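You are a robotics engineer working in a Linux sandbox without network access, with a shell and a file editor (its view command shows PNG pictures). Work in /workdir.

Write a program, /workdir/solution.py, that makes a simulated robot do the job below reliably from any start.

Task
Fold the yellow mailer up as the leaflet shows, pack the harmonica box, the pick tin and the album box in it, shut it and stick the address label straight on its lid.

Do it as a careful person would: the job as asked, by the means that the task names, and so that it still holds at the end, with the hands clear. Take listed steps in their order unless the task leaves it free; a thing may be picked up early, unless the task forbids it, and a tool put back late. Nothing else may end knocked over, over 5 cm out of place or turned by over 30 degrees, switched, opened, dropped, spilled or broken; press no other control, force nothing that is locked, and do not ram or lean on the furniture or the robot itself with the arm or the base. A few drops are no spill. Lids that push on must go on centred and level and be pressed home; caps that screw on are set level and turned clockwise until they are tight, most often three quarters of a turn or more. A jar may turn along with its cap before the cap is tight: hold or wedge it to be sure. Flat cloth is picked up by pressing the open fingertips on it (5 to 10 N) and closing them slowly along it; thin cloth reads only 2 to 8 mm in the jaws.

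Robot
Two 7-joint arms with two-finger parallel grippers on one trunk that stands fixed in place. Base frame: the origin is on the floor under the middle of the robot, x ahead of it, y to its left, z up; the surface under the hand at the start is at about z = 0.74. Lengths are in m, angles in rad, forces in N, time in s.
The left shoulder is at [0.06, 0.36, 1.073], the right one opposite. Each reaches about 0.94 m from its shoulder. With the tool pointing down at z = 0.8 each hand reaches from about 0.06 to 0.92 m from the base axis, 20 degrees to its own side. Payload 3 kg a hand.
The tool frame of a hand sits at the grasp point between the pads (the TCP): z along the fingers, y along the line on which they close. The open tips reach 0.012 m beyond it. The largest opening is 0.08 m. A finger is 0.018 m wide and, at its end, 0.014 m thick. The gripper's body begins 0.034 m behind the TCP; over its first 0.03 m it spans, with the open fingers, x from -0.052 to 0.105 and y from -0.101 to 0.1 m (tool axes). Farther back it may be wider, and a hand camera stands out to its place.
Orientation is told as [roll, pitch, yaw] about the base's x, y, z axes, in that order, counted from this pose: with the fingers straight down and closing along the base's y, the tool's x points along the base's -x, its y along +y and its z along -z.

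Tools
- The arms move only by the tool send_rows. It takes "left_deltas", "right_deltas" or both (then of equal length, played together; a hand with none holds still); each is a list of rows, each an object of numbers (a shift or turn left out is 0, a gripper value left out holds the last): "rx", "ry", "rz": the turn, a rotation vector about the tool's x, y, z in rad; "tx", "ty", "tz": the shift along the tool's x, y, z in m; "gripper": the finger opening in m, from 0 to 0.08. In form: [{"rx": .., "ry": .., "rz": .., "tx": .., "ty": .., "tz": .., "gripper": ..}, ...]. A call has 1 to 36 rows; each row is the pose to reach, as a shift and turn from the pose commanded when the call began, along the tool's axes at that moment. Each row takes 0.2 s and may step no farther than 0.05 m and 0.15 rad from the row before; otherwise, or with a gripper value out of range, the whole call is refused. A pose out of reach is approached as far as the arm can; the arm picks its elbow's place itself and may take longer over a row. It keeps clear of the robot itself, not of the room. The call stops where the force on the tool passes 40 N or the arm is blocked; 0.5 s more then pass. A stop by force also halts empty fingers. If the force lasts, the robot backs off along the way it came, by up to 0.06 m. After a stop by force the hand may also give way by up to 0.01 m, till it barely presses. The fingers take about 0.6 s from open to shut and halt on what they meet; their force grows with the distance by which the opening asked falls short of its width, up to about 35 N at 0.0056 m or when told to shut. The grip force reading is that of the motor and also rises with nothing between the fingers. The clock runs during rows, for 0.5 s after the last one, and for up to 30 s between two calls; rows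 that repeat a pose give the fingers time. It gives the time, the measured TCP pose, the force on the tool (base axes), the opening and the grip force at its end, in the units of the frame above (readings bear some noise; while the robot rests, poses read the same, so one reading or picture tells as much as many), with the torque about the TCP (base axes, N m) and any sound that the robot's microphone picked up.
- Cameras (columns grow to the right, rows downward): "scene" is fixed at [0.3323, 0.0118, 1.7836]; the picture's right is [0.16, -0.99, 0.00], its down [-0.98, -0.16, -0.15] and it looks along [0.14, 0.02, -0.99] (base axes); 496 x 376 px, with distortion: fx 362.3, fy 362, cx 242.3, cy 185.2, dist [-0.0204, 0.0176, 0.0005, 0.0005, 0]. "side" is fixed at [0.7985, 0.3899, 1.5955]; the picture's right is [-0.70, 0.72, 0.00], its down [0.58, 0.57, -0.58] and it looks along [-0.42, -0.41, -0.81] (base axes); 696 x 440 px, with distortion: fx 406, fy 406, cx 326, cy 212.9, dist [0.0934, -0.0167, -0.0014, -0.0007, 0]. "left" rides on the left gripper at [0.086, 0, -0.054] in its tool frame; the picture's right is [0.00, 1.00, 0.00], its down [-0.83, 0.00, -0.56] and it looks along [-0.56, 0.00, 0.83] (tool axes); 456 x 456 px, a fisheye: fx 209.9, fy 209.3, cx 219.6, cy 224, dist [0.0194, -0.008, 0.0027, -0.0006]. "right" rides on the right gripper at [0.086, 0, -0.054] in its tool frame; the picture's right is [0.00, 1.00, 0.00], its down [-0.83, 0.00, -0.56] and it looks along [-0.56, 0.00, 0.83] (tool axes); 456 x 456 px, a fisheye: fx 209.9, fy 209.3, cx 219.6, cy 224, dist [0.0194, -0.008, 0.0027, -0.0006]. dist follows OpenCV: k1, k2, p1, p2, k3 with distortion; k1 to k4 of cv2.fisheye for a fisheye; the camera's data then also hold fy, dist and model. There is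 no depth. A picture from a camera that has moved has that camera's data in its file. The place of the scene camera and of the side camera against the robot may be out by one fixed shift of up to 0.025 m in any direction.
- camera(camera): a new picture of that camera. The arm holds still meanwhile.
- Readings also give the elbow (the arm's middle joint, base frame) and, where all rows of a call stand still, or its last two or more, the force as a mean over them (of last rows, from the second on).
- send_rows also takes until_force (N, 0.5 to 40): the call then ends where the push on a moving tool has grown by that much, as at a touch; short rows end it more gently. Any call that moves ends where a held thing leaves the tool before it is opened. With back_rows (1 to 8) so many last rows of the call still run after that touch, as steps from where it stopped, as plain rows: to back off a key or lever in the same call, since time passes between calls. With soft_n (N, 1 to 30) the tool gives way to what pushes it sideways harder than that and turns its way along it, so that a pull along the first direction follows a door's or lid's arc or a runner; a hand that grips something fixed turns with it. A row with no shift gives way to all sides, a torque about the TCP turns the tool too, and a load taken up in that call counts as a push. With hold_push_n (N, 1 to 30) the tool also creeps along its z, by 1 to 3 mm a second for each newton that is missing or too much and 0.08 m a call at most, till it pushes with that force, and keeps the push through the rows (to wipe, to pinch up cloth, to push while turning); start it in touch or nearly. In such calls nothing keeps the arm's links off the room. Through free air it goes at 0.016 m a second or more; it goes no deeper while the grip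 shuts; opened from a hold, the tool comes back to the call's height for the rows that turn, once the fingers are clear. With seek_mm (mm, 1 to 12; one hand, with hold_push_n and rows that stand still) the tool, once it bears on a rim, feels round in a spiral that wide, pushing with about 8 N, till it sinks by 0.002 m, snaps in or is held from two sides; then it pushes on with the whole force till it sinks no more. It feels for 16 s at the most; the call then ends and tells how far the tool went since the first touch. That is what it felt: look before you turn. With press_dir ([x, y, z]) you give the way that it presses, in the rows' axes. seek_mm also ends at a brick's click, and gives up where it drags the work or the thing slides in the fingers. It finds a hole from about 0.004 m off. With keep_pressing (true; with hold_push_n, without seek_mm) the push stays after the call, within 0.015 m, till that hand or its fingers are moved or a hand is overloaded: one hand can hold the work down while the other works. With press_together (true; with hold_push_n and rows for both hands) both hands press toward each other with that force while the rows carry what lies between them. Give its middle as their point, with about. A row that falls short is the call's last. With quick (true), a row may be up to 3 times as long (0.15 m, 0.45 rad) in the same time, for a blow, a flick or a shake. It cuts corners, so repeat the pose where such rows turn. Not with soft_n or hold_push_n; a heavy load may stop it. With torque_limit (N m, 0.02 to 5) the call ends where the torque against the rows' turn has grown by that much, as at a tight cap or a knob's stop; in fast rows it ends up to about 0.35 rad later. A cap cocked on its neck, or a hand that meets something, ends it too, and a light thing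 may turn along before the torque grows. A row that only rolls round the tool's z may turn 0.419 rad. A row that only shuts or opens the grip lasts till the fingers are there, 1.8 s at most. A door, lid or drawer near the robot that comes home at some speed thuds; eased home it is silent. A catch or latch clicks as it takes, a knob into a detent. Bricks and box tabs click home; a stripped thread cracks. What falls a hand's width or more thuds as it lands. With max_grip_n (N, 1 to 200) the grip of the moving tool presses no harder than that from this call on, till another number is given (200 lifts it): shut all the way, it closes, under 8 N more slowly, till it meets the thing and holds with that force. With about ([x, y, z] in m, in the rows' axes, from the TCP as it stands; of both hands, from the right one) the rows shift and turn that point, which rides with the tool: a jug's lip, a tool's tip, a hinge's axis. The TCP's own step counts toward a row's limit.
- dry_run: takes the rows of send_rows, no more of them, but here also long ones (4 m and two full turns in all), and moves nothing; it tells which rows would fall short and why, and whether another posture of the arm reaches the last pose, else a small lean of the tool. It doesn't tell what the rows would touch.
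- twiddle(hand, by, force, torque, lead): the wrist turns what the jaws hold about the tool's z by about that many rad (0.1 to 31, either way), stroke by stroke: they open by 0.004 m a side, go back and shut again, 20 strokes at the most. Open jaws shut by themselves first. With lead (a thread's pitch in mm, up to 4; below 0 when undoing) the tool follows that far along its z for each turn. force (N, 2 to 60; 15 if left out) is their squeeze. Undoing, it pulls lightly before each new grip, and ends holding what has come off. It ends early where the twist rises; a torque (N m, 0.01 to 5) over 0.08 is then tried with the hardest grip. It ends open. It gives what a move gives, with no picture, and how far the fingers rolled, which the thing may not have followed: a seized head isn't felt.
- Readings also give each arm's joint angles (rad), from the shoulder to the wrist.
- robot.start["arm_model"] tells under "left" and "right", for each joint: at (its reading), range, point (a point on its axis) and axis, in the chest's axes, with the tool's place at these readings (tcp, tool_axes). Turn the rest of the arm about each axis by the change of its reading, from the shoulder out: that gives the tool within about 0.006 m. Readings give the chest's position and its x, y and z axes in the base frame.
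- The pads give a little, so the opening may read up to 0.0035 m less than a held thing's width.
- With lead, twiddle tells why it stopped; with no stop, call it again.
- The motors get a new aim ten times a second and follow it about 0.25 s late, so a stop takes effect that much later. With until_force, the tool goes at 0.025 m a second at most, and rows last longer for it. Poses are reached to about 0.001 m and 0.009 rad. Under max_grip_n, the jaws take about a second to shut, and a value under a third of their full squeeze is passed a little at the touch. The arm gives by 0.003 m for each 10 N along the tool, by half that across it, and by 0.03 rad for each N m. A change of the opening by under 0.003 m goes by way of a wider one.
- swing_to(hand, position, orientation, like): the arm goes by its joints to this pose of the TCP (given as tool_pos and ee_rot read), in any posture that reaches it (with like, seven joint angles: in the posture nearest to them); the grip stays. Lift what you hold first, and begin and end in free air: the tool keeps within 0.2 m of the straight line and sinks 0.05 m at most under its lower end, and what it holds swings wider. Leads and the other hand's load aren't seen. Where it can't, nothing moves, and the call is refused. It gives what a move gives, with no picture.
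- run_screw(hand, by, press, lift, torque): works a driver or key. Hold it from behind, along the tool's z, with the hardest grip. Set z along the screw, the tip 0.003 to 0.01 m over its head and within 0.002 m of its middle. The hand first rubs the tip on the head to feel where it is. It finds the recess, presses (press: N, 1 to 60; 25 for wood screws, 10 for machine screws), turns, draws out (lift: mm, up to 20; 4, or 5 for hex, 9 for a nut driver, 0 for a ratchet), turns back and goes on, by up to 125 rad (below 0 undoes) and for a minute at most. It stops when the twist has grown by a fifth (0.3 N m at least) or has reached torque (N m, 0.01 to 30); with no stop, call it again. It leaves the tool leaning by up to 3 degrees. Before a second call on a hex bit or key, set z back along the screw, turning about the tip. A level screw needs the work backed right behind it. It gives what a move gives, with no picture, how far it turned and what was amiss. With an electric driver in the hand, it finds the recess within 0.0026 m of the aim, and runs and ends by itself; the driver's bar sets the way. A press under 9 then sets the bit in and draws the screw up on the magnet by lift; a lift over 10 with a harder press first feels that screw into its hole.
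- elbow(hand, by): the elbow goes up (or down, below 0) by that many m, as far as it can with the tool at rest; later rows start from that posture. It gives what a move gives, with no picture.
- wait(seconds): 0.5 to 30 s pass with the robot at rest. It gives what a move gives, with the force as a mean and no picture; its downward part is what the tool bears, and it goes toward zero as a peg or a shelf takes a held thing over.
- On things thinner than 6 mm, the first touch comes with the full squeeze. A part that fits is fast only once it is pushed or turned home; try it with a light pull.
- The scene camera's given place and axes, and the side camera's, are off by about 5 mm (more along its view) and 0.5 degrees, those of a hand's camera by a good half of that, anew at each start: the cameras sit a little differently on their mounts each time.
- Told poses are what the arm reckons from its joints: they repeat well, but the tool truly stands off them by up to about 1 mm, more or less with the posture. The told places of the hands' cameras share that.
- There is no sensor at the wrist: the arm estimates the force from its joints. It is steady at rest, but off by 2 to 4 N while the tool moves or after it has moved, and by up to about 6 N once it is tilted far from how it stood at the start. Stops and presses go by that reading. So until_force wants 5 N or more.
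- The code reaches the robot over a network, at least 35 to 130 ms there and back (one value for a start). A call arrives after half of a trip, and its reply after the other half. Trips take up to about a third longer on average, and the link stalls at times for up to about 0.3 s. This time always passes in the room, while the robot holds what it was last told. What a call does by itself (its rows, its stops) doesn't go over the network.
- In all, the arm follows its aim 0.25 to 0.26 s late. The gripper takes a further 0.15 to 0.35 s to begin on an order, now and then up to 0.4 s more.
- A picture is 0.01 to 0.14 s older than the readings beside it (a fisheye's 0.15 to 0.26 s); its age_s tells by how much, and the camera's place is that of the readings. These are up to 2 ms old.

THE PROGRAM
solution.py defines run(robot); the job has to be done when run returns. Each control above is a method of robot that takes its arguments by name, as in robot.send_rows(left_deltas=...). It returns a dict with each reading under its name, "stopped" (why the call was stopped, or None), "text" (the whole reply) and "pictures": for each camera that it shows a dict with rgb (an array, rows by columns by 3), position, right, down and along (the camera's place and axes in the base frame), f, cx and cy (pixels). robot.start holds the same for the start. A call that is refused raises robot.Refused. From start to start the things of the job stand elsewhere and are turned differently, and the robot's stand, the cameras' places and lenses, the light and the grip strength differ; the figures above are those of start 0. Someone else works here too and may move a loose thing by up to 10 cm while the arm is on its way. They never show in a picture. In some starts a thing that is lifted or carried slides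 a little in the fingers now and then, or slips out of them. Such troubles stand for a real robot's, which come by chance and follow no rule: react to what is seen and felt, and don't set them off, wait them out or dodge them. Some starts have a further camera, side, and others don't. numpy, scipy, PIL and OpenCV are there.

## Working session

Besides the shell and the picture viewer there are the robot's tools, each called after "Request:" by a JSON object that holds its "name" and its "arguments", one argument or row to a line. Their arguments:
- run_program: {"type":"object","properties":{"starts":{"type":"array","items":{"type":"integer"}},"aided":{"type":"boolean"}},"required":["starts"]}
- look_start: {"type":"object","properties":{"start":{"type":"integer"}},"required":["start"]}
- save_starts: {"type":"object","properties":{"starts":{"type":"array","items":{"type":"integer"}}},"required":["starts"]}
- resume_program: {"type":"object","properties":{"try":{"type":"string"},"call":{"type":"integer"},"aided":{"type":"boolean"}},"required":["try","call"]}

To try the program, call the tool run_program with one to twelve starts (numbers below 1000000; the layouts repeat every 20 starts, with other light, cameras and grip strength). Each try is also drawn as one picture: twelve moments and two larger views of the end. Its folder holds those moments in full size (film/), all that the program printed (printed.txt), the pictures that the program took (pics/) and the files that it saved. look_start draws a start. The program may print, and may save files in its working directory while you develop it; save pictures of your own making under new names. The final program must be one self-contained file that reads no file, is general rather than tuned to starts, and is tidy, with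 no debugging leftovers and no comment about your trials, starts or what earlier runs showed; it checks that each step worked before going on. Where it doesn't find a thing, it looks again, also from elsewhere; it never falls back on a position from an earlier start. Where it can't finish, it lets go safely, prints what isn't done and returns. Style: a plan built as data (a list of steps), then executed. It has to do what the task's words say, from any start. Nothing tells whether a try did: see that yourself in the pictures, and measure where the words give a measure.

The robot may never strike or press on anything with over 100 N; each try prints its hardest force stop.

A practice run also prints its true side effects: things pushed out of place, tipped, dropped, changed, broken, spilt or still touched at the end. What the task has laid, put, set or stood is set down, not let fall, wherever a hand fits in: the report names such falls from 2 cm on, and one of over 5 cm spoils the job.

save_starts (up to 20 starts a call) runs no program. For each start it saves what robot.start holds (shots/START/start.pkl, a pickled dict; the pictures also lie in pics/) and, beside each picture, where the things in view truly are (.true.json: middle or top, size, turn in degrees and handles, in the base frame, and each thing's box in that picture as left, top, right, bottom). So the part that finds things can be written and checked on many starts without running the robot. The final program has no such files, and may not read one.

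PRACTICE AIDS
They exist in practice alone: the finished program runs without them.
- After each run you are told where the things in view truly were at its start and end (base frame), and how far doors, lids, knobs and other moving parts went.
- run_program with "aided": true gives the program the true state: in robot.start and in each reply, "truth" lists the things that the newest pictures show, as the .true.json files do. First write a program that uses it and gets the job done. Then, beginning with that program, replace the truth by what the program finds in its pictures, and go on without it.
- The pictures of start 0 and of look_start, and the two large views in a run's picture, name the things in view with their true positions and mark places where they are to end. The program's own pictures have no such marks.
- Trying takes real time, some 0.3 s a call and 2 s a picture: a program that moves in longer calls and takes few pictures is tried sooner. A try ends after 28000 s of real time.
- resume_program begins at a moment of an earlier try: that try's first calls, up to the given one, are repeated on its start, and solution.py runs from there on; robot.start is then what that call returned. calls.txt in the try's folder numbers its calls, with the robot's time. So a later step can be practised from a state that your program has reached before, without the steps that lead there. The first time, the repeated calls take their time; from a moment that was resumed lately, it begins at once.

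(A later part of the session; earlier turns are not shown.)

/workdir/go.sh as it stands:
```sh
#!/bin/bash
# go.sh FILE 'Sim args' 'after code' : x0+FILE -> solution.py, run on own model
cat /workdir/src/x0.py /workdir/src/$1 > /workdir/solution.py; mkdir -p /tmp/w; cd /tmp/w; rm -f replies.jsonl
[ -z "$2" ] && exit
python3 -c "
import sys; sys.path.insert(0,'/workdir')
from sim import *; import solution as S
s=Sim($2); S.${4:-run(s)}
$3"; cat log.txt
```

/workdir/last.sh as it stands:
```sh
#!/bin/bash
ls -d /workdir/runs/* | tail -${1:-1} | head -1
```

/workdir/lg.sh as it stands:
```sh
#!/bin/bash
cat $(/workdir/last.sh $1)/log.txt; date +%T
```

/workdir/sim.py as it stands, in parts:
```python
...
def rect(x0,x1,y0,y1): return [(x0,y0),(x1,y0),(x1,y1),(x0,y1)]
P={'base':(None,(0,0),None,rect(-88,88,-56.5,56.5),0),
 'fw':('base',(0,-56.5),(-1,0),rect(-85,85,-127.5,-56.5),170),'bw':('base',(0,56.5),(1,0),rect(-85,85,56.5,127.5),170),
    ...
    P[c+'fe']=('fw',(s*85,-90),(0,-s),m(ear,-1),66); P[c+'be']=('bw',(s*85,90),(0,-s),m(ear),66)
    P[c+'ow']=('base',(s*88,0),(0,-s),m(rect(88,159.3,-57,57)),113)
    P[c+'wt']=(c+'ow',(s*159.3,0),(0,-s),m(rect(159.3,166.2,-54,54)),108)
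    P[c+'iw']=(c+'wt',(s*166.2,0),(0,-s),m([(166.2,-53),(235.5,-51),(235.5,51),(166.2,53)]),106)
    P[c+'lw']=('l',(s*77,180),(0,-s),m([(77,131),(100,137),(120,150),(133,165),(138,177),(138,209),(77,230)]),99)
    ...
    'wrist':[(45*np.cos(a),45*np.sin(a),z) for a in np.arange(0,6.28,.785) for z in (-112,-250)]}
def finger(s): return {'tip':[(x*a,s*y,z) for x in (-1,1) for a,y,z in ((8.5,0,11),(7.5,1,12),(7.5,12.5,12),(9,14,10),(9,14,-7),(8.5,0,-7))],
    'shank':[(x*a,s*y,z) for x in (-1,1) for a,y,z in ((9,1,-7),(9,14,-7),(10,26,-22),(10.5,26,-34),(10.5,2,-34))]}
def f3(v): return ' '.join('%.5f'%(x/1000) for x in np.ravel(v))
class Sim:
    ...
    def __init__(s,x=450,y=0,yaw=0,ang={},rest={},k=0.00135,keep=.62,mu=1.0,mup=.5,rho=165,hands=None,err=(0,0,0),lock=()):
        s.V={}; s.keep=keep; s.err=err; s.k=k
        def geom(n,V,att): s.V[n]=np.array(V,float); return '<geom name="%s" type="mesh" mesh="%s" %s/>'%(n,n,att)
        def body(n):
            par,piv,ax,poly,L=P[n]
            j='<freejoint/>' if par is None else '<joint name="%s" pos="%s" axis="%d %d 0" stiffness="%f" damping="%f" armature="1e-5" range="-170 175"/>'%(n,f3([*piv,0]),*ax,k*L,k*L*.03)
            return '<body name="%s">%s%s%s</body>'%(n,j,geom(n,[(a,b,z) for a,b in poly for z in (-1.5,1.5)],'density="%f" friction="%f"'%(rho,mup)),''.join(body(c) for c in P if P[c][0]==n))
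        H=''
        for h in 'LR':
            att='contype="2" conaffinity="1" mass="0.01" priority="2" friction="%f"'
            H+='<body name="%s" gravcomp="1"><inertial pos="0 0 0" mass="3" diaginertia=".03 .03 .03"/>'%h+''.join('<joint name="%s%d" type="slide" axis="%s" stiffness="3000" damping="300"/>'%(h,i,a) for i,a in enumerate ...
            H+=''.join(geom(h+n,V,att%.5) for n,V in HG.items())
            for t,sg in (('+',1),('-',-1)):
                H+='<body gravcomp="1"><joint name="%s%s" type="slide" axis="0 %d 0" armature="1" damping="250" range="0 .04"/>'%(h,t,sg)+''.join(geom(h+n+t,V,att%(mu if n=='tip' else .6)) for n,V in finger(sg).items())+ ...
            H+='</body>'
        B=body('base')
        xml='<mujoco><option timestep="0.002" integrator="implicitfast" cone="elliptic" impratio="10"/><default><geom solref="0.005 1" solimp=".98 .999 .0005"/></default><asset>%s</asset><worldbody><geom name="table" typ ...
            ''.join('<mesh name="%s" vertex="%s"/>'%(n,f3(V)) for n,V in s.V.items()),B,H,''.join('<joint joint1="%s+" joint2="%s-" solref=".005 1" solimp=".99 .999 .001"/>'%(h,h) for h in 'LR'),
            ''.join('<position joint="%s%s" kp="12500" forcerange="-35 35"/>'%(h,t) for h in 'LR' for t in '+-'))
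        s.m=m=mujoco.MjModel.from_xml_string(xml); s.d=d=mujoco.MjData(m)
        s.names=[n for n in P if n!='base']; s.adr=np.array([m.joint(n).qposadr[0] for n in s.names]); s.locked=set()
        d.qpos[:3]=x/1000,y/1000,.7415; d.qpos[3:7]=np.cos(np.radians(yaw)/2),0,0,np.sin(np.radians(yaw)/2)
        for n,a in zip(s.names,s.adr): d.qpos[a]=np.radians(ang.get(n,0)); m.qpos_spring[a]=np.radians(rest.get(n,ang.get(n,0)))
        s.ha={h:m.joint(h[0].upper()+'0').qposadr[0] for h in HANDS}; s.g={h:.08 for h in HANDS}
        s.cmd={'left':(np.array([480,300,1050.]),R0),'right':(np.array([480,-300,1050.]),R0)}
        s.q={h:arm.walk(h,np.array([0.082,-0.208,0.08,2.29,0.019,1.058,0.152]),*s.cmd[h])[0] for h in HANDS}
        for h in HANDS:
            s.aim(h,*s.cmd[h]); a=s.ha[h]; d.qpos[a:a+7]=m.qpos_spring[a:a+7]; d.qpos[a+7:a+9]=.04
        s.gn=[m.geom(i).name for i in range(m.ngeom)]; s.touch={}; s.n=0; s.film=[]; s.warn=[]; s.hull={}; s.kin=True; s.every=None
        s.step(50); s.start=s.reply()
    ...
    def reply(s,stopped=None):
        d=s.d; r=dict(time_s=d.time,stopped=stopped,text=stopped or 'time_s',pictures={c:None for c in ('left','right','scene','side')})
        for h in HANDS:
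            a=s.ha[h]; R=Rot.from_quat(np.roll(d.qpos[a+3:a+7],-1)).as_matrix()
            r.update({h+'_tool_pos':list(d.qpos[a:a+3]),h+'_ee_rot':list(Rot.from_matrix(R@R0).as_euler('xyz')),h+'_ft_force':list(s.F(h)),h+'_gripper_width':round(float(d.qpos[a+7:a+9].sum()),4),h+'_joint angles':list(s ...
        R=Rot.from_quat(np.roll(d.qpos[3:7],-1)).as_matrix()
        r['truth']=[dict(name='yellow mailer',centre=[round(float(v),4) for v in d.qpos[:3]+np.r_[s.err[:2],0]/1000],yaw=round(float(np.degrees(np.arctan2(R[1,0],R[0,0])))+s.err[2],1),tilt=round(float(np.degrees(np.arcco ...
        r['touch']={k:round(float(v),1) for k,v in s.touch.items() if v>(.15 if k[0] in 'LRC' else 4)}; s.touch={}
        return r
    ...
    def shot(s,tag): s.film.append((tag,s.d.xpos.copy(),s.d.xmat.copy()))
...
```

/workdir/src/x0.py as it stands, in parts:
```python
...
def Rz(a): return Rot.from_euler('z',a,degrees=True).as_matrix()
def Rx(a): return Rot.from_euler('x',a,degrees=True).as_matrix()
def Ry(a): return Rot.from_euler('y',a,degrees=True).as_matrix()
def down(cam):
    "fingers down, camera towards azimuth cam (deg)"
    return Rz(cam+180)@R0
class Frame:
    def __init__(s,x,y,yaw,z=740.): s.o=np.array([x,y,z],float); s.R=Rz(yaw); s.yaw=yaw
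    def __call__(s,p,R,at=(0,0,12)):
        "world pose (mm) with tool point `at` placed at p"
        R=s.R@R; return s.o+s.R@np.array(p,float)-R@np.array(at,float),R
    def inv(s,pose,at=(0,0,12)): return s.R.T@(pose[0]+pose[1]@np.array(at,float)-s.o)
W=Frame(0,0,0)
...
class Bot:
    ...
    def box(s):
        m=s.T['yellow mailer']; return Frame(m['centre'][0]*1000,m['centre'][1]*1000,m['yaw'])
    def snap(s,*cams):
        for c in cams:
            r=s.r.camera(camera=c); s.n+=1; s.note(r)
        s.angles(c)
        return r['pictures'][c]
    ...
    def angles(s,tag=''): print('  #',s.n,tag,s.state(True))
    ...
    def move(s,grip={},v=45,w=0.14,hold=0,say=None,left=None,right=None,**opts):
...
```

View /workdir/v/m.png

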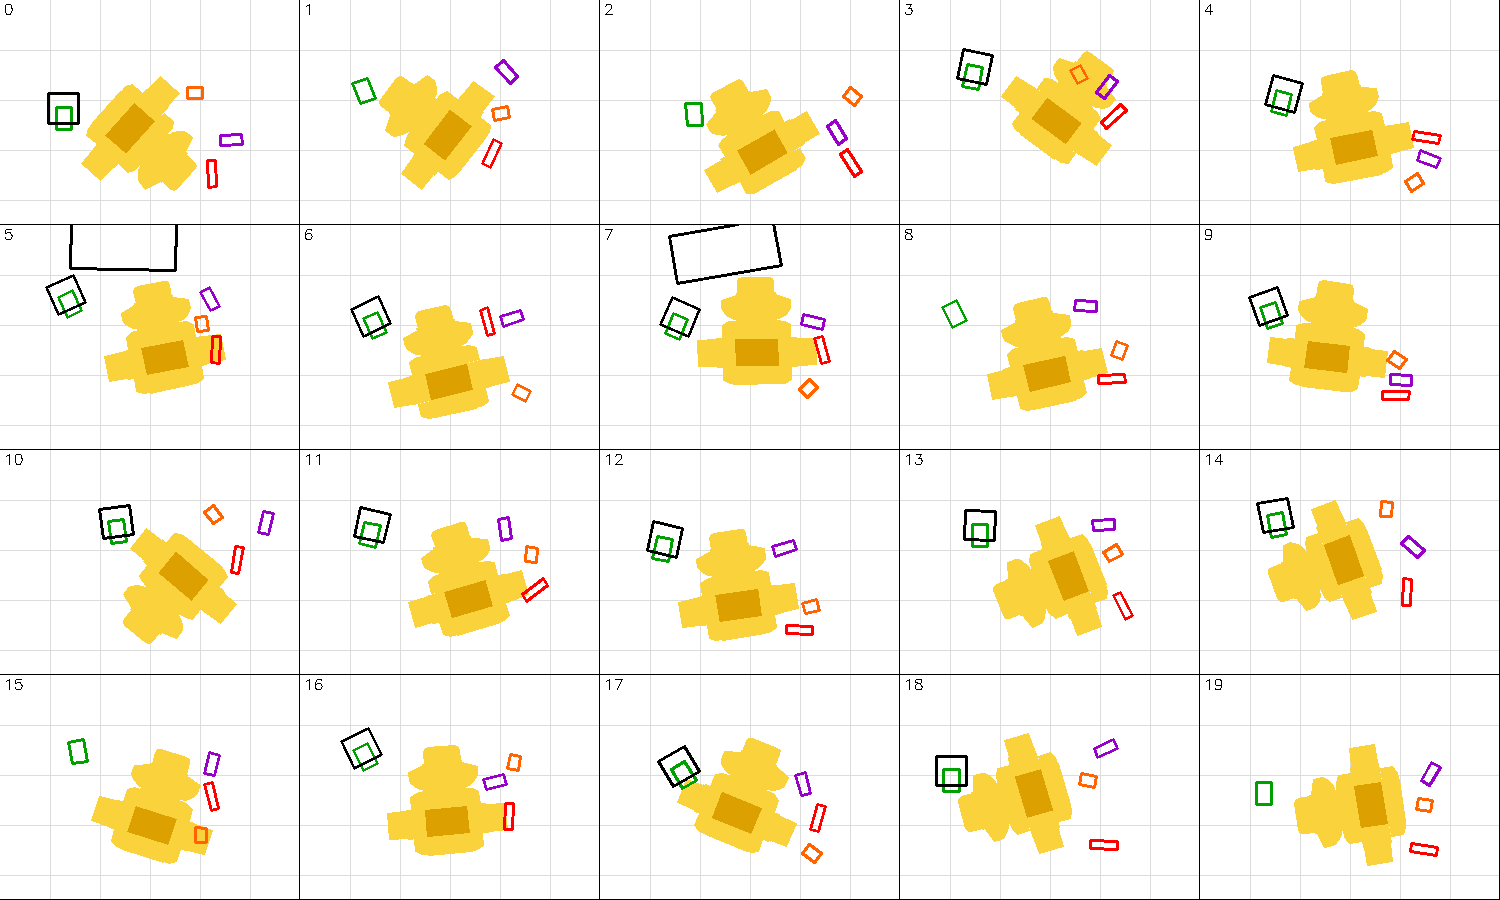

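View /workdir/v/scenes0.png

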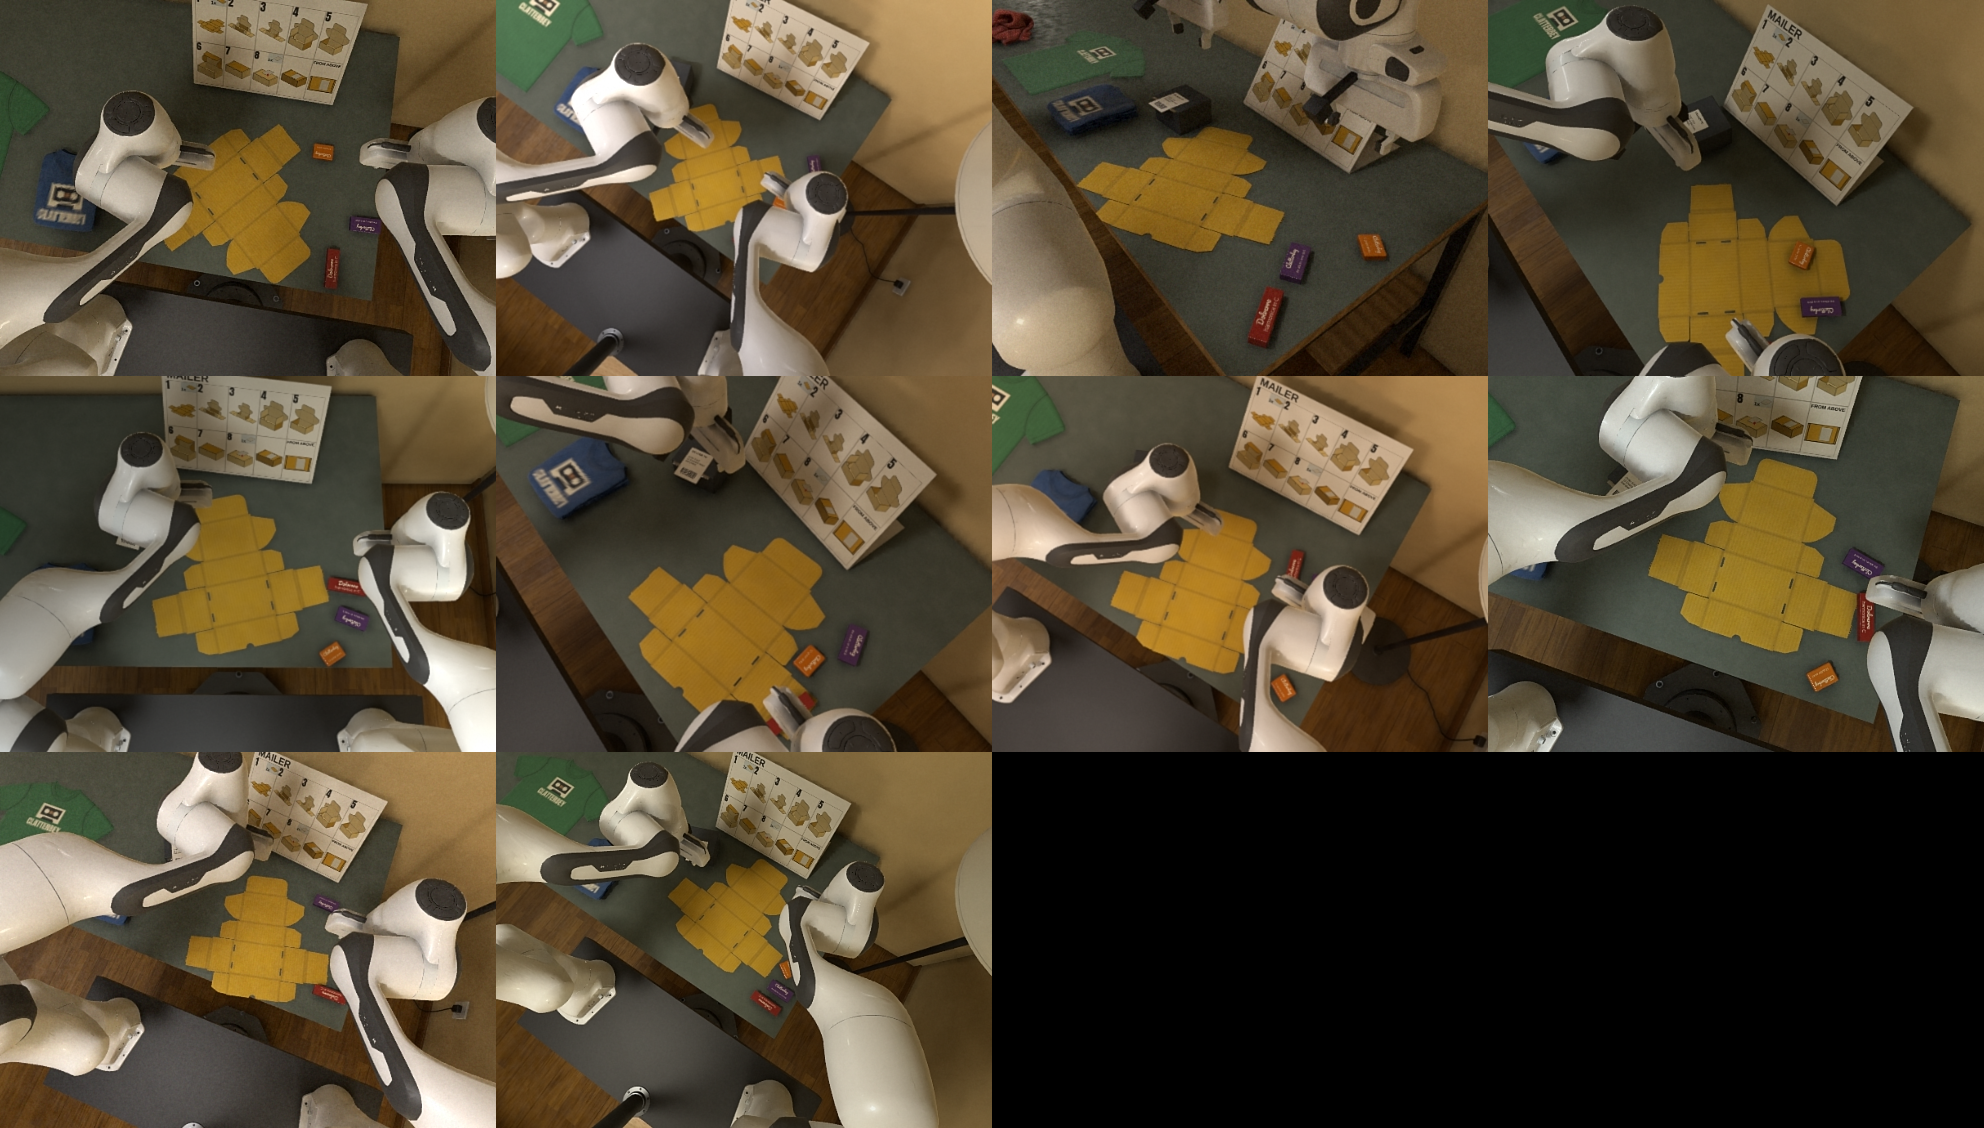

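```bash
cd /workdir && cat > src/e2.py <<'E'
def run(robot):
    b=Bot(robot); B=b.F=b.box(); b.angles()
    b.move(left=W((450,400,250),down(180)),right=B((0,0,150),down(200)))
    for tilt,z in ((0,0),(20,3)):
        B=b.F=b.box(); H=down(200)@Ry(-tilt)
        b.move(right=B((0,0,15),H))
        b.move(right=B((0,0,z),H),v=2,say='press')
        b.move(right=B((-40,0,z),H),v=10,say='shift')
        b.move(right=B((-40,0,z),Rz(30)@H),w=.08,say='turn')
        b.move(right=B((-40,0,z),H),w=.14,say='turn')
        b.move(right=B((0,0,z),H),v=20,say='shift')
        b.move(right=B((0,0,30),H),say='up')
E
./go.sh e2.py
```

```text
(no output)
```

Request:
{"name": "run_program", "arguments": {
  "starts": [13],
  "aided": true
}}

```text
start 13: the program ran to its end; ended at 22 s after 15 calls; force stops 3, the hardest at 40 N; side effects: none; picture: runs/014_start13/film.png
truly, at the start (base frame, m): yellow mailer middle [0.495, -0.075, 0.742], turned 21.0 degrees; harmonica box middle [0.377, -0.292, 0.75], turned 28.0 degrees; yellow mailer inside top [0.494, -0.071, 0.743], turned 21.0 degrees; pick tin middle [0.587, -0.252, 0.748], turned 121.0 degrees; album box middle [0.699, -0.215, 0.748], turned 92.0 degrees; address label middle [0.659, 0.28, 0.815], turned -91.0 degrees; yellow mailer right lid wing middle [0.526, 0.132, 0.742], turned to -0.0 degrees (shut 90.0, open 0.0); yellow mailer right back ear middle [0.566, 0.049, 0.742], turned to -0.0 degrees (shut 90.0, open 0.0); yellow mailer lid middle [0.43, 0.095, 0.742], turned to -0.0 degrees (shut 90.0, open 0.0); yellow mailer back wall middle [0.462, 0.011, 0.742], turned to -0.0 degrees (shut 90.0, open 0.0); yellow mailer right outer wall middle [0.611, -0.03, 0.742], turned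 to 0.0 degrees (shut 90.0, open 0.0); label feeder middle [0.698, 0.28, 0.777], turned -91.0 degrees; yellow mailer tuck flap middle [0.399, 0.176, 0.741], turned to 0.0 degrees (shut 90.0, open 0.0); yellow mailer right wall top middle [0.647, -0.016, 0.742], turned to -0.0 degrees (shut 90.0, open 0.0); yellow mailer right inner wall middle [0.683, -0.003, 0.742], turned to -0.0 degrees (shut 90.0, open 0.0); yellow mailer left front ear middle [0.425, -0.199, 0.742], turned to -0.0 degrees (shut 90.0, open 0.0)
truly, at the end (base frame, m): yellow mailer middle [0.451, -0.099, 0.741], turned 16.0 degrees; harmonica box middle [0.377, -0.292, 0.75], turned 28.0 degrees; yellow mailer inside top [0.45, -0.095, 0.743], turned 16.0 degrees; pick tin middle [0.587, -0.252, 0.748], turned 121.0 degrees; album box middle [0.699, -0.215, 0.748], turned 92.0 degrees; address label middle [0.659, 0.28, 0.815], turned -91.0 degrees; yellow mailer right outer wall middle [0.57, -0.065, 0.742], turned to 0.0 degrees (shut 90.0, open 0.0); yellow mailer back wall middle [0.426, -0.01, 0.742], turned to 0.0 degrees (shut 90.0, open 0.0); yellow mailer front wall middle [0.476, -0.187, 0.742], turned to 0.1 degrees (shut 90.0, open 0.0); yellow mailer right back ear middle [0.532, 0.018, 0.742], turned to 0.1 degrees (shut 90.0, open 0.0); yellow mailer right front ear middle [0.581, -0.156, 0.742], turned to 0.1 degrees (shut 90.0, open 0.0); yellow mailer right wall top middle [0.608, -0.055, 0.742], turned to 0.0 degrees (shut 90.0, open 0.0); yellow mailer left outer wall middle [0.331, -0.132, 0.742], turned to 0.0 degrees (shut 90.0, open 0.0); yellow mailer right inner wall middle [0.644, -0.045, 0.742], turned to 0.0 degrees (shut 90.0, open 0.0); yellow mailer left back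 ear middle [0.32, -0.041, 0.742], turned to 0.1 degrees (shut 90.0, open 0.0); yellow mailer left front ear middle [0.369, -0.216, 0.742], turned to 0.0 degrees (shut 90.0, open 0.0)
truly, parts that move: yellow mailer right lid wing turns from 90 (shut) to 0 (open) degrees: -0 at the start, -0 to -0 on the way, -0 at the end; yellow mailer right back ear turns from 90 (shut) to 0 (open) degrees: -0 at the start, -0 to 0.1 on the way, 0.1 at the end; yellow mailer lid turns from 90 (shut) to 0 (open) degrees: -0 at the start, -0 to -0 on the way, -0 at the end; yellow mailer back wall turns from 90 (shut) to 0 (open) degrees: -0 at the start, -0 to -0 on the way, 0 at the end; yellow mailer right outer wall turns from 90 (shut) to 0 (open) degrees: 0 at the start, 0 to 0 on the way, 0 at the end; yellow mailer tuck flap turns from 90 (shut) to 0 (open) degrees: 0 at the start, 0 to 0 on the way, 0 at the end; yellow mailer right wall top turns from 90 (shut) to 0 (open) degrees: -0 at the start, -0 to -0 on the way, 0 at the end; yellow mailer right inner wall turns from 90 (shut) to 0 (open) degrees: -0 at the start, -0 to -0 on the way, 0 at the end
```

```bash
cd /workdir && ./lg.sh
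```

```text
  # 0  box=(495,-75,0)/21/0
3 press r e(0,0,4) F(-3,-1,8) g80  
4 shift r e(2,0,4) F(2,0,6) g80 box=(484,-79,0)/20/0 
5 turn r e(1,0,4) F(-2,1,9) g80 box=(483,-81,0)/22/0 
6 turn r e(0,0,4) F(-1,-1,0) g80 box=(482,-82,0)/20/0 
   >> ['stopped in row 4 (right hand): the force on the tool passed its limit at 40 N (the readings are from after the stop); the commanded pose is now the measured one']
7 shift r e(-21,0,4) F(-2,0,3) g80 box=(485,-81,0)/19/0 
   >> ['stopped in row 2 (right hand): the force on the tool passed its limit at 40 N (the readings are from after the stop); the commanded pose is now the measured one']
8 up r e(0,0,0) F(-1,-1,0) g80  
10 press r e(0,0,3) F(0,-1,9) g80  
11 shift r e(2,0,4) F(3,0,8) g80 box=(455,-92,0)/18/0 
12 turn r e(1,1,4) F(0,2,12) g80 box=(452,-98,0)/20/0 
13 turn r e(0,0,4) F(-1,0,10) g80 box=(446,-101,0)/16/0 
14 shift r e(-33,1,4) F(-1,1,2) g80 box=(451,-99,0)/16/0 
   >> ['stopped in row 2 (right hand): the force on the tool passed its limit at 40 N (the readings are from after the stop); the commanded pose is now the measured one']
15 up r e(0,0,1) F(-1,0,0) g80  
14:15:19
```

```bash
cd /workdir
python3 - <<'E'
s=open('/workdir/sim.py').read()
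s=s.replace("rect(-88,88,-56.5,56.5),0)","rect(-84.9,84.9,-56.5,56.5),0)").replace("rect(88,159.3,-57,57)","rect(89.5,159.3,-57,57)").replace("mu=1.0","mu=0.55")
open('/workdir/sim.py','w').write(s)
s=open('/workdir/src/x0.py').read()
s=s.replace("""s.R=Rz(yaw); s.yaw=yaw
""","""s.R=Rz(yaw); s.yaw=yaw; s.sg=1
    def side(s,sg): f=Frame(*s.o[:2],s.yaw); f.sg=sg; return f
""").replace("""        R=s.R@R; return""","""        if s.sg<0: p=np.array(p)*[-1,1,1]; at=np.array(at)*[1,-1,1]; R=np.diag([-1.,1,1])@R@np.diag([1.,-1,1])
        R=s.R@R; return""")
s+='''def cs(a): return np.cos(np.radians(a)),np.sin(np.radians(a))
O=(0,0,0)
'''
open('/workdir/src/x0.py','w').write(s)
E
cat > src/s1.py <<'E'
IN=(0,47,12)   # with camera to the front: the finger on the -x side
def hold_front(b,B,h):
    H=Ry(-28)@down(180)
    b.move(**{h:[B((-60,-56.5,160),H,O),B((-60,-60,57),H,O)]},grip={h:60})
    b.move(**{h:B((-60,-56.5,57),H,O)},grip={h:0},hold=4,say='pinch')
def front_ear(b,B,w,to=130):
    S=Rx(12)@down(-90)
    def p(e,r=38,z=52): c,s=cs(e); return B((85+r*c+11*s,-56.5+r*s-11*c,z),S,IN)
    b.move(**{w:[p(-25,z=130),p(-25)]},grip={w:80})
    b.move(**{w:[p(e) for e in np.linspace(-10,to,8)]},v=8,hold=15,say='ear'); b.snap('side')
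    b.move(**{w:[p(to-25),p(to-50),p(to-65),p(to-65,z=130)]},v=15,say='off')
def back_ear(b,B,w,to=130):
    def p(e,r=38,z=54):
        c,s=cs(e); t=np.clip((e+10)/70,0,1)
        return B((85+r*c+11*s,56.5-r*s+11*c,z),Rz(-90*t)@Ry(38-10*t)@down(0),IN)
    b.move(**{w:[p(-20,130,130),p(-20,100,46),p(-20,48,46)]},grip={w:80},say='in');b.snap('side')
    b.move(**{w:[p(0,48,46),p(20,47,47),p(40,44,49)]},v=8,say='a');b.snap('side')
    b.move(**{w:[p(e) for e in np.linspace(60,to,5)]},v=8,hold=15,say='ear'); b.snap('side')
    b.move(**{w:[p(to-25),p(to-50),p(to-65),p(to-65,60,130)]},v=15,say='off')
E
cat src/s1.py - > src/e3.py <<'E'
def run(robot):
    b=Bot(robot); B=b.F=b.box(); b.angles()
    hold_front(b,B,'left'); front_ear(b,B,'right'); back_ear(b,B,'right')
E
./go.sh e3.py "x=500,yaw=-90,ang=dict(fw=86,bw=86,l=-10,rbe=-10,rfe=-10)" "s.sheet([(-90,89),(-50,25)],4,c=(30,0,90))"
```

```text
  # 0  bw=85 fw=86 l=-11 rbe=-10 rfe=-10 box=(500,0,0)/-90/0
2 pinch l e(0,0,0) F(0,0,0) g3 fw=90 low=2 row=-2 box=(500,-2,3)/-90/2 {Ltip-:fw: 53.9, Ltip+:fw: 63.3}
3 None r e(0,0,0) F(0,0,0) g80 box=(500,-2,5)/-90/2 {Ltip+:fw: 66.4, Ltip-:fw: 59.6, lbe:low: 8.4}
4 ear r e(1,0,0) F(3,1,1) g80 low=-1 rfe=131 row=1 box=(500,3,2)/-90/1 {Ltip+:fw: 72.7, Ltip-:fw: 72.0, lbe:low: 6.5, Rtip+:rfe: 5.4, Lshank-:fw: 35.1, Rshank+:rfe: 7.0}
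  # 5 side bw=85 fw=89 low=-1 l=-11 rbe=-10 rfe=131 box=(500,3,2)/-90/1
6 off r e(0,0,0) F(0,0,0) g80 fw=88 low=1 rfe=73 row=-2 box=(500,1,3)/-90/2 {Ltip+:fw: 65.4, Ltip-:fw: 55.7, Rtip+:rfe: 3.1, Rshank+:rfe: 3.6}
7 in r e(0,0,0) F(0,0,0) g80  {Ltip+:fw: 44.8, Ltip-:fw: 43.3}
  # 8 side bw=84 fw=88 l=-11 rbe=-10 rfe=73 row=-2 box=(500,1,3)/-90/2
9 a r e(1,0,0) F(2,0,1) g80 bw=87 fw=87 lfe=1 rbe=41 box=(500,0,8)/-90/4 {Ltip+:fw: 61.1, Ltip-:fw: 59.3, Rtip+:rbe: 5.6, Lshank+:fw: 24.4, Lshank-:fw: 7.4, Rshank+:rbe: 6.1, Lbody:lfe: 4.4}
  # 10 side bw=87 fw=87 lfe=1 low=2 l=-11 rbe=41 rfe=73 row=-2 box=(500,0,8)/-90/4
11 ear r e(1,0,0) F(2,-1,0) g80 bw=76 lfe=2 lwt=2 rbe=120 box=(500,-3,12)/-90/5 {Ltip+:fw: 62.3, Ltip-:fw: 53.8, Rshank+:rbe: 4.9, lbe:low: 4.3, Rbody:rfe: 4.4, Lbody:lfe: 21.9, Rtip+:rbe: 4.4, Lshank-:fw: 20.9}
  # 12 side bw=76 fw=88 lfe=2 low=2 lwt=2 l=-12 rbe=120 rfe=73 row=-2 box=(500,-3,12)/-90/5
13 off r e(0,0,0) F(0,0,0) g80 bw=85 lfe=1 rbe=66 box=(500,-5,13)/-90/5 {Ltip+:fw: 61.7, Ltip-:fw: 54.9, Rbody:rfe: 1.1, Rtip+:rbe: 2.2, Lbody:lfe: 3.5, Rshank+:rbe: 2.0}
```

View /workdir/v/m.png

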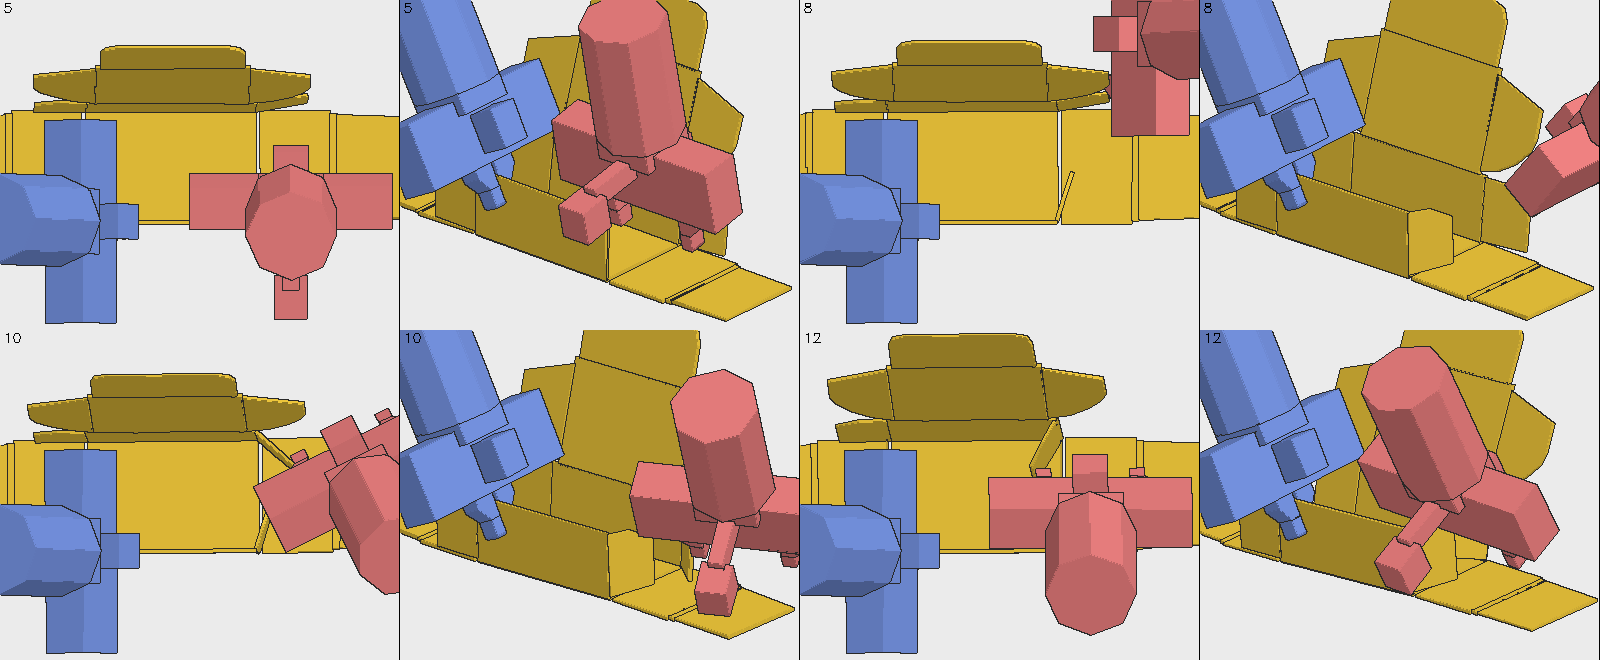

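```bash
cd /workdir && python3 - <<'E'
s=open('/workdir/sim.py').read()
s=s.replace("""        def geom(n,V,att): s.V[n]=np.array(V,float); return""","""        def geom(n,V,att):
            s.V[n]=V=np.array(V,float); lo,hi=V.min(0),V.max(0)
            if ((V==lo)|(V==hi)).all(): return '<geom name="%s" type="box" pos="%s" size="%s" %s/>'%(n,f3((lo+hi)/2),f3((hi-lo)/2),att)
            return""")
s=s.replace("m([(166.2,-53),(235.5,-51),(235.5,51),(166.2,53)])","m(rect(166.2,235.5,-52,52))")
s=s.replace("def finger(s): return {'tip':[(x*a,s*y,z) for x in (-1,1) for a,y,z in ((8.5,0,11),(7.5,1,12),(7.5,12.5,12),(9,14,10),(9,14,-7),(8.5,0,-7))],","def finger(s): return {'pad':box(-8.5,8.5,0,s*6,-6,11),'tip':[(x*a,s*y,z) for x in (-1,1) for a,y,z in ((8.4,1,11),(7.5,1,12),(7.5,12.5,12),(9,14,10),(9,14,-7),(8.4,1,-7))],")
s=s.replace("(mu if n=='tip' else .6)","(1. if n=='pad' else mu)").replace('solref="0.005 1" solimp=".98 .999 .0005"','solref="0.008 1" solimp=".98 .998 .0005"')
s=s.replace("if v>(.15 if k[0] in 'LRC' else 4)","if v>(.15 if k[0] in 'LRC' else 6) and k[1:] not in ('pad+:fw','pad-:fw')")
open('/workdir/sim.py','w').write(s)
E
cat >> src/s1.py <<'E'
TIP=lambda g:(0,g/2+14,12)    # outer corner of the inner finger
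def side_roll(b,B,h,w):
    H=Ry(-28)@down(180); S=lambda t:Ry(t)@down(-90)
    def q(x,z,t,g=0): return B((x,-4,z),S(t),TIP(g))
    def arc(a,r,t): c,s=cs(a); return q(88+r*c,r*s,t)
    b.move(**{h:B((-60,-56.5,57+30),H,O),w:[q(290,130,35),q(270,22,35)]},grip={w:0},say='lift')
    b.move(**{w:q(225,20,35)},say='under',v=15); b.snap('side')
    b.move(**{h:B((-60,-56.5,57),H,O),w:arc(10,137,35)},say='down',v=10); b.snap('side')
    for a,r,t in ((30,135,35),(50,130,30),(70,125,25),(90,118,20),(105,112,20)):
        b.move(**{w:arc(a,r,t)},say='arc',v=10); b.snap('side')
    for x,z,t,g in ((40,95,20,40),(35,75,20,60),(40,60,15,45),(48,45,10,30),(57,38,5,20),(66,36,0,8)):
        b.move(**{w:q(x,z,t,g)},grip={w:g},say='roll',v=5); b.snap('side')
E
cat src/s1.py - > src/e3.py <<'E'
def run(robot):
    b=Bot(robot); B=b.F=b.box(); b.angles()
    hold_front(b,B,'left'); side_roll(b,B,'left','right')
E
./go.sh e3.py "x=500,yaw=-90,ang=dict(fw=86,bw=86,l=-10,rbe=70,rfe=73)" "s.sheet([(-90,0)],5,c=(110,0,70),W=320,Hh=200)"
```

```text
  # 0  bw=85 fw=86 l=-11 rbe=70 rfe=73 box=(500,0,0)/-90/0
2 pinch l e(0,0,0) F(0,0,0) g2 fw=90 {}
3 lift l e(0,0,0) F(0,0,0) g2 r e(0,0,3) F(1,0,10) g-1 bw=83 fw=75 low=-1 l=-12 box=(498,0,15)/-90/15 {Rbody:table: 9.7}
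4 under r e(2,0,4) F(6,0,12) g-1 box=(498,1,15)/-90/14 {Rbody:table: 21.8, Rtip+:riw: 0.2}
  # 5 side bw=83 fw=76 low=-2 l=-12 rbe=70 rfe=73 box=(498,1,15)/-90/14
6 down l e(0,0,0) F(0,0,0) g2 r e(1,0,2) F(3,0,6) g-1 bw=85 fw=90 low=0 l=-11 box=(500,0,0)/-90/0 {Rbody:table: 12.5}
  # 7 side bw=85 fw=90 l=-11 rbe=70 rfe=73 box=(500,0,0)/-90/0
8 arc r e(0,0,0) F(0,0,0) g-1  {Rbody:table: 4.6}
  # 9 side bw=85 fw=90 l=-11 rbe=70 rfe=73 box=(500,0,0)/-90/0
10 arc r e(0,0,0) F(0,0,0) g-1  {}
  # 11 side bw=85 fw=90 l=-11 rbe=70 rfe=73 box=(500,0,0)/-90/0
12 arc r e(0,0,0) F(0,0,0) g-1  {}
  # 13 side bw=85 fw=90 l=-11 rbe=70 rfe=73 box=(500,0,0)/-90/0
14 arc r e(0,0,0) F(0,0,0) g-1  {}
  # 15 side bw=85 fw=90 l=-11 rbe=70 rfe=73 box=(500,0,0)/-90/0
16 arc r e(0,0,0) F(0,0,0) g-1  {}
  # 17 side bw=85 fw=90 l=-11 rbe=70 rfe=73 box=(500,0,0)/-90/0
18 roll r e(0,0,0) F(0,0,0) g40  {}
  # 19 side bw=85 fw=90 l=-11 rbe=70 rfe=73 box=(500,0,0)/-90/0
20 roll r e(0,0,0) F(0,0,0) g60  {}
  # 21 side bw=85 fw=90 l=-11 rbe=70 rfe=73 box=(500,0,0)/-90/0
22 roll r e(0,0,0) F(0,0,0) g45 rfe=78 {Rpad-:rfe: 0.2, KIN: ((11, 5, 5, 1), np.float64(0.0))}
  # 23 side bw=85 fw=90 l=-11 rbe=70 rfe=78 box=(500,0,0)/-90/0
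24 roll r e(0,0,0) F(0,0,0) g30 rfe=84 {Rpad-:rfe: 0.5, KIN: ((8, 5, 5, 1), np.float64(0.0))}
  # 25 side bw=85 fw=90 l=-11 rbe=70 rfe=84 box=(500,0,0)/-90/0
26 roll r e(0,0,0) F(0,0,0) g20  {Rpad-:rfe: 0.5, KIN: ((8, 5, 5, 0), np.float64(0.0))}
  # 27 side bw=85 fw=90 l=-11 rbe=70 rfe=85 box=(500,0,0)/-90/0
28 roll r e(0,0,0) F(0,0,0) g8 rfe=88 {Rpad-:rfe: 0.7, KIN: ((10, 5, 5, 0), np.float64(0.0))}
  # 29 side bw=85 fw=90 l=-11 rbe=70 rfe=88 box=(500,0,0)/-90/0
```

View /workdir/v/m.png

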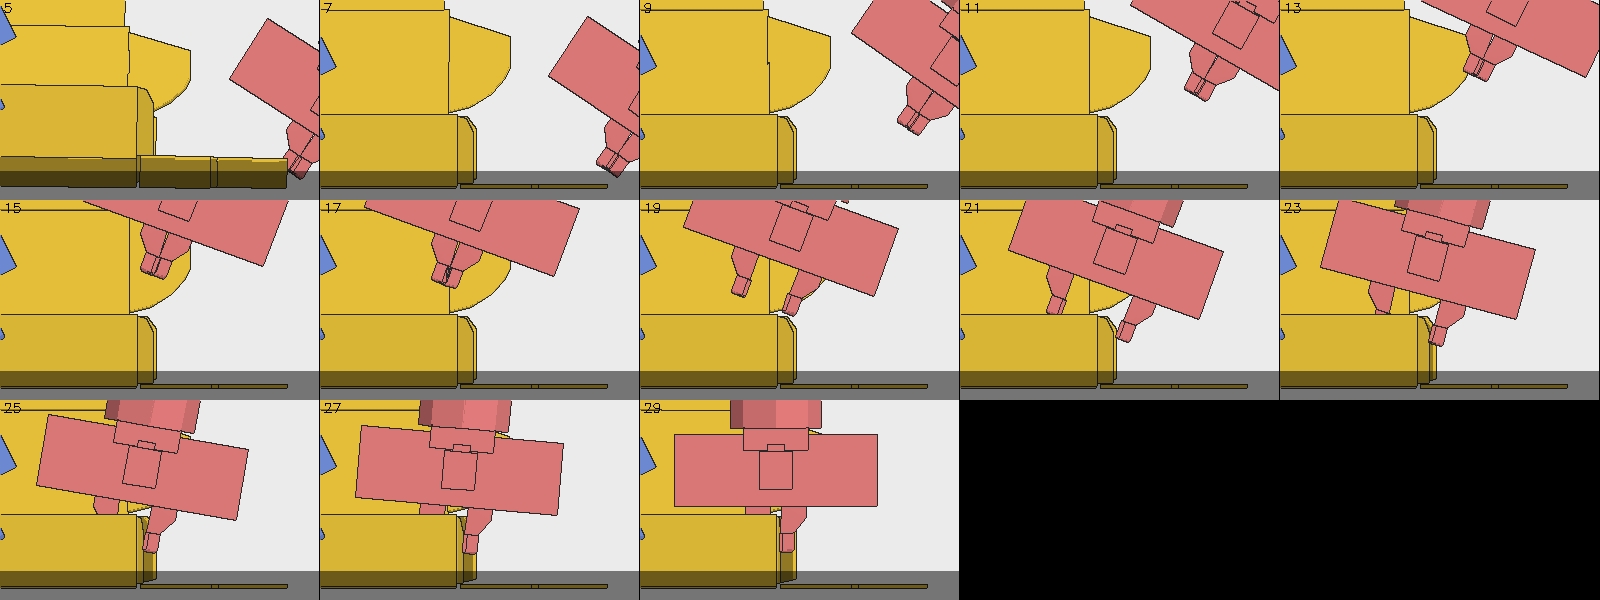

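```bash
cd /workdir && python3 - <<'E'
s=open('/workdir/src/s1.py').read()
s=s[:s.index('def side_roll')]+'''def side_roll(b,B,h,w,piv=-137,step=False):
    H=Ry(-35)@down(180); S=lambda t:Ry(t)@down(-90)
    def q(x,z,t,g=0): return B((x,-4,z),S(t),TIP(g))
    def arc(a,r,t): c,s=cs(a); return q(88+r*c,r*s,t)
    def rolled(a): return B(Ry(-a)@(GRIP-[piv,0,0])+[piv,0,0],Ry(-a)@H,O)
    b.move(**{h:[rolled(6),rolled(12.5)],w:[q(290,130,38),q(270,46,38)]},grip={w:0},say='lift')
    b.move(**{w:q(208,44,38)},say='under',v=15); b.snap('side')
    b.move(**{h:[rolled(6),rolled(0)]},say='down',v=10,w=.05); b.snap('side')
    for a,r,t in ((35,128,38),(50,128,35),(70,125,30),(90,118,25),(105,112,25)):
        b.move(**{w:arc(a,r,t)},say='arc',v=10)
        if step: b.r.shot('a%d'%a)
    for x,z,t,g in ((42,95,25,50),(38,75,25,60),(42,60,20,45),(48,45,15,30),(57,38,8,20),(66,36,3,8)):
        b.move(**{w:q(x,z,t,g)},grip={w:g},say='roll',v=5)
        if step: b.r.shot('z%d'%z)
'''
s=s.replace("H=Ry(-28)@down(180)","H=Ry(-35)@down(180)").replace("(-60,-60,57)","GRIP-[0,3,0]").replace("(-60,-56.5,57)","GRIP").replace("def hold_front","GRIP=np.array([-62,-56.5,61])\ndef hold_front")
open('/workdir/src/s1.py','w').write(s)
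E
cat src/s1.py - > src/e3.py <<'E'
def run(robot):
    b=Bot(robot); B=b.F=b.box(); b.angles()
    hold_front(b,B,'left'); side_roll(b,B,'left','right',step=True)
E
./go.sh e3.py "x=500,yaw=-90,ang=dict(fw=86,bw=86,l=-10,rbe=70,rfe=73)" "s.sheet([(-90,12)],5,c=(110,0,70),W=300,Hh=190)" | grep -v '#'
```

```text
2 pinch l e(0,0,0) F(0,0,0) g2 fw=90 {}
3 lift l e(0,0,0) F(1,0,1) g2 r e(0,0,0) F(0,0,0) g-1 liw=3 low=2 lwt=6 row=-2 box=(500,5,27)/-90/11 {}
4 under r e(1,0,0) F(4,1,0) g-1 fw=88 lwt=4 riw=-13 row=13 rwt=-12 box=(500,8,23)/-90/9 {Rshank+:riw: 4.6}
6 down l e(-1,0,1) F(-2,0,2) g2 fw=90 liw=0 low=-1 lwt=0 rfe=73 riw=15 row=8 rwt=16 box=(501,1,0)/-90/0 {Rshank+:riw: 3.9, Rtip+:riw: 0.7}
8 arc r e(0,0,0) F(0,0,-1) g-1 low=0 riw=22 row=12 rwt=25 box=(501,0,1)/-90/1 {rfe:row: 6.0, Rtip+:riw: 0.9}
9 arc r e(0,0,0) F(0,0,0) g-1 riw=8 row=1 rwt=9 box=(500,0,0)/-90/0 {rfe:row: 6.7, Rtip+:riw: 0.9, Rtip-:riw: 1.1}
10 arc r e(0,0,0) F(0,0,0) g-1  {}
11 arc r e(0,0,0) F(0,0,0) g-1  {}
12 arc r e(0,0,0) F(0,0,0) g-1  {}
13 roll r e(0,0,0) F(0,0,0) g50  {}
14 roll r e(0,0,0) F(0,0,0) g60  {}
15 roll r e(0,0,0) F(0,0,0) g45 rfe=77 {Rpad-:rfe: 0.2}
16 roll r e(0,0,0) F(0,0,0) g30 rfe=85 {Rpad-:rfe: 0.4}
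17 roll r e(0,0,0) F(0,0,0) g20  {Rpad-:rfe: 0.5}
18 roll r e(0,0,0) F(0,0,0) g8 rfe=88 {Rpad-:rfe: 0.6}
```

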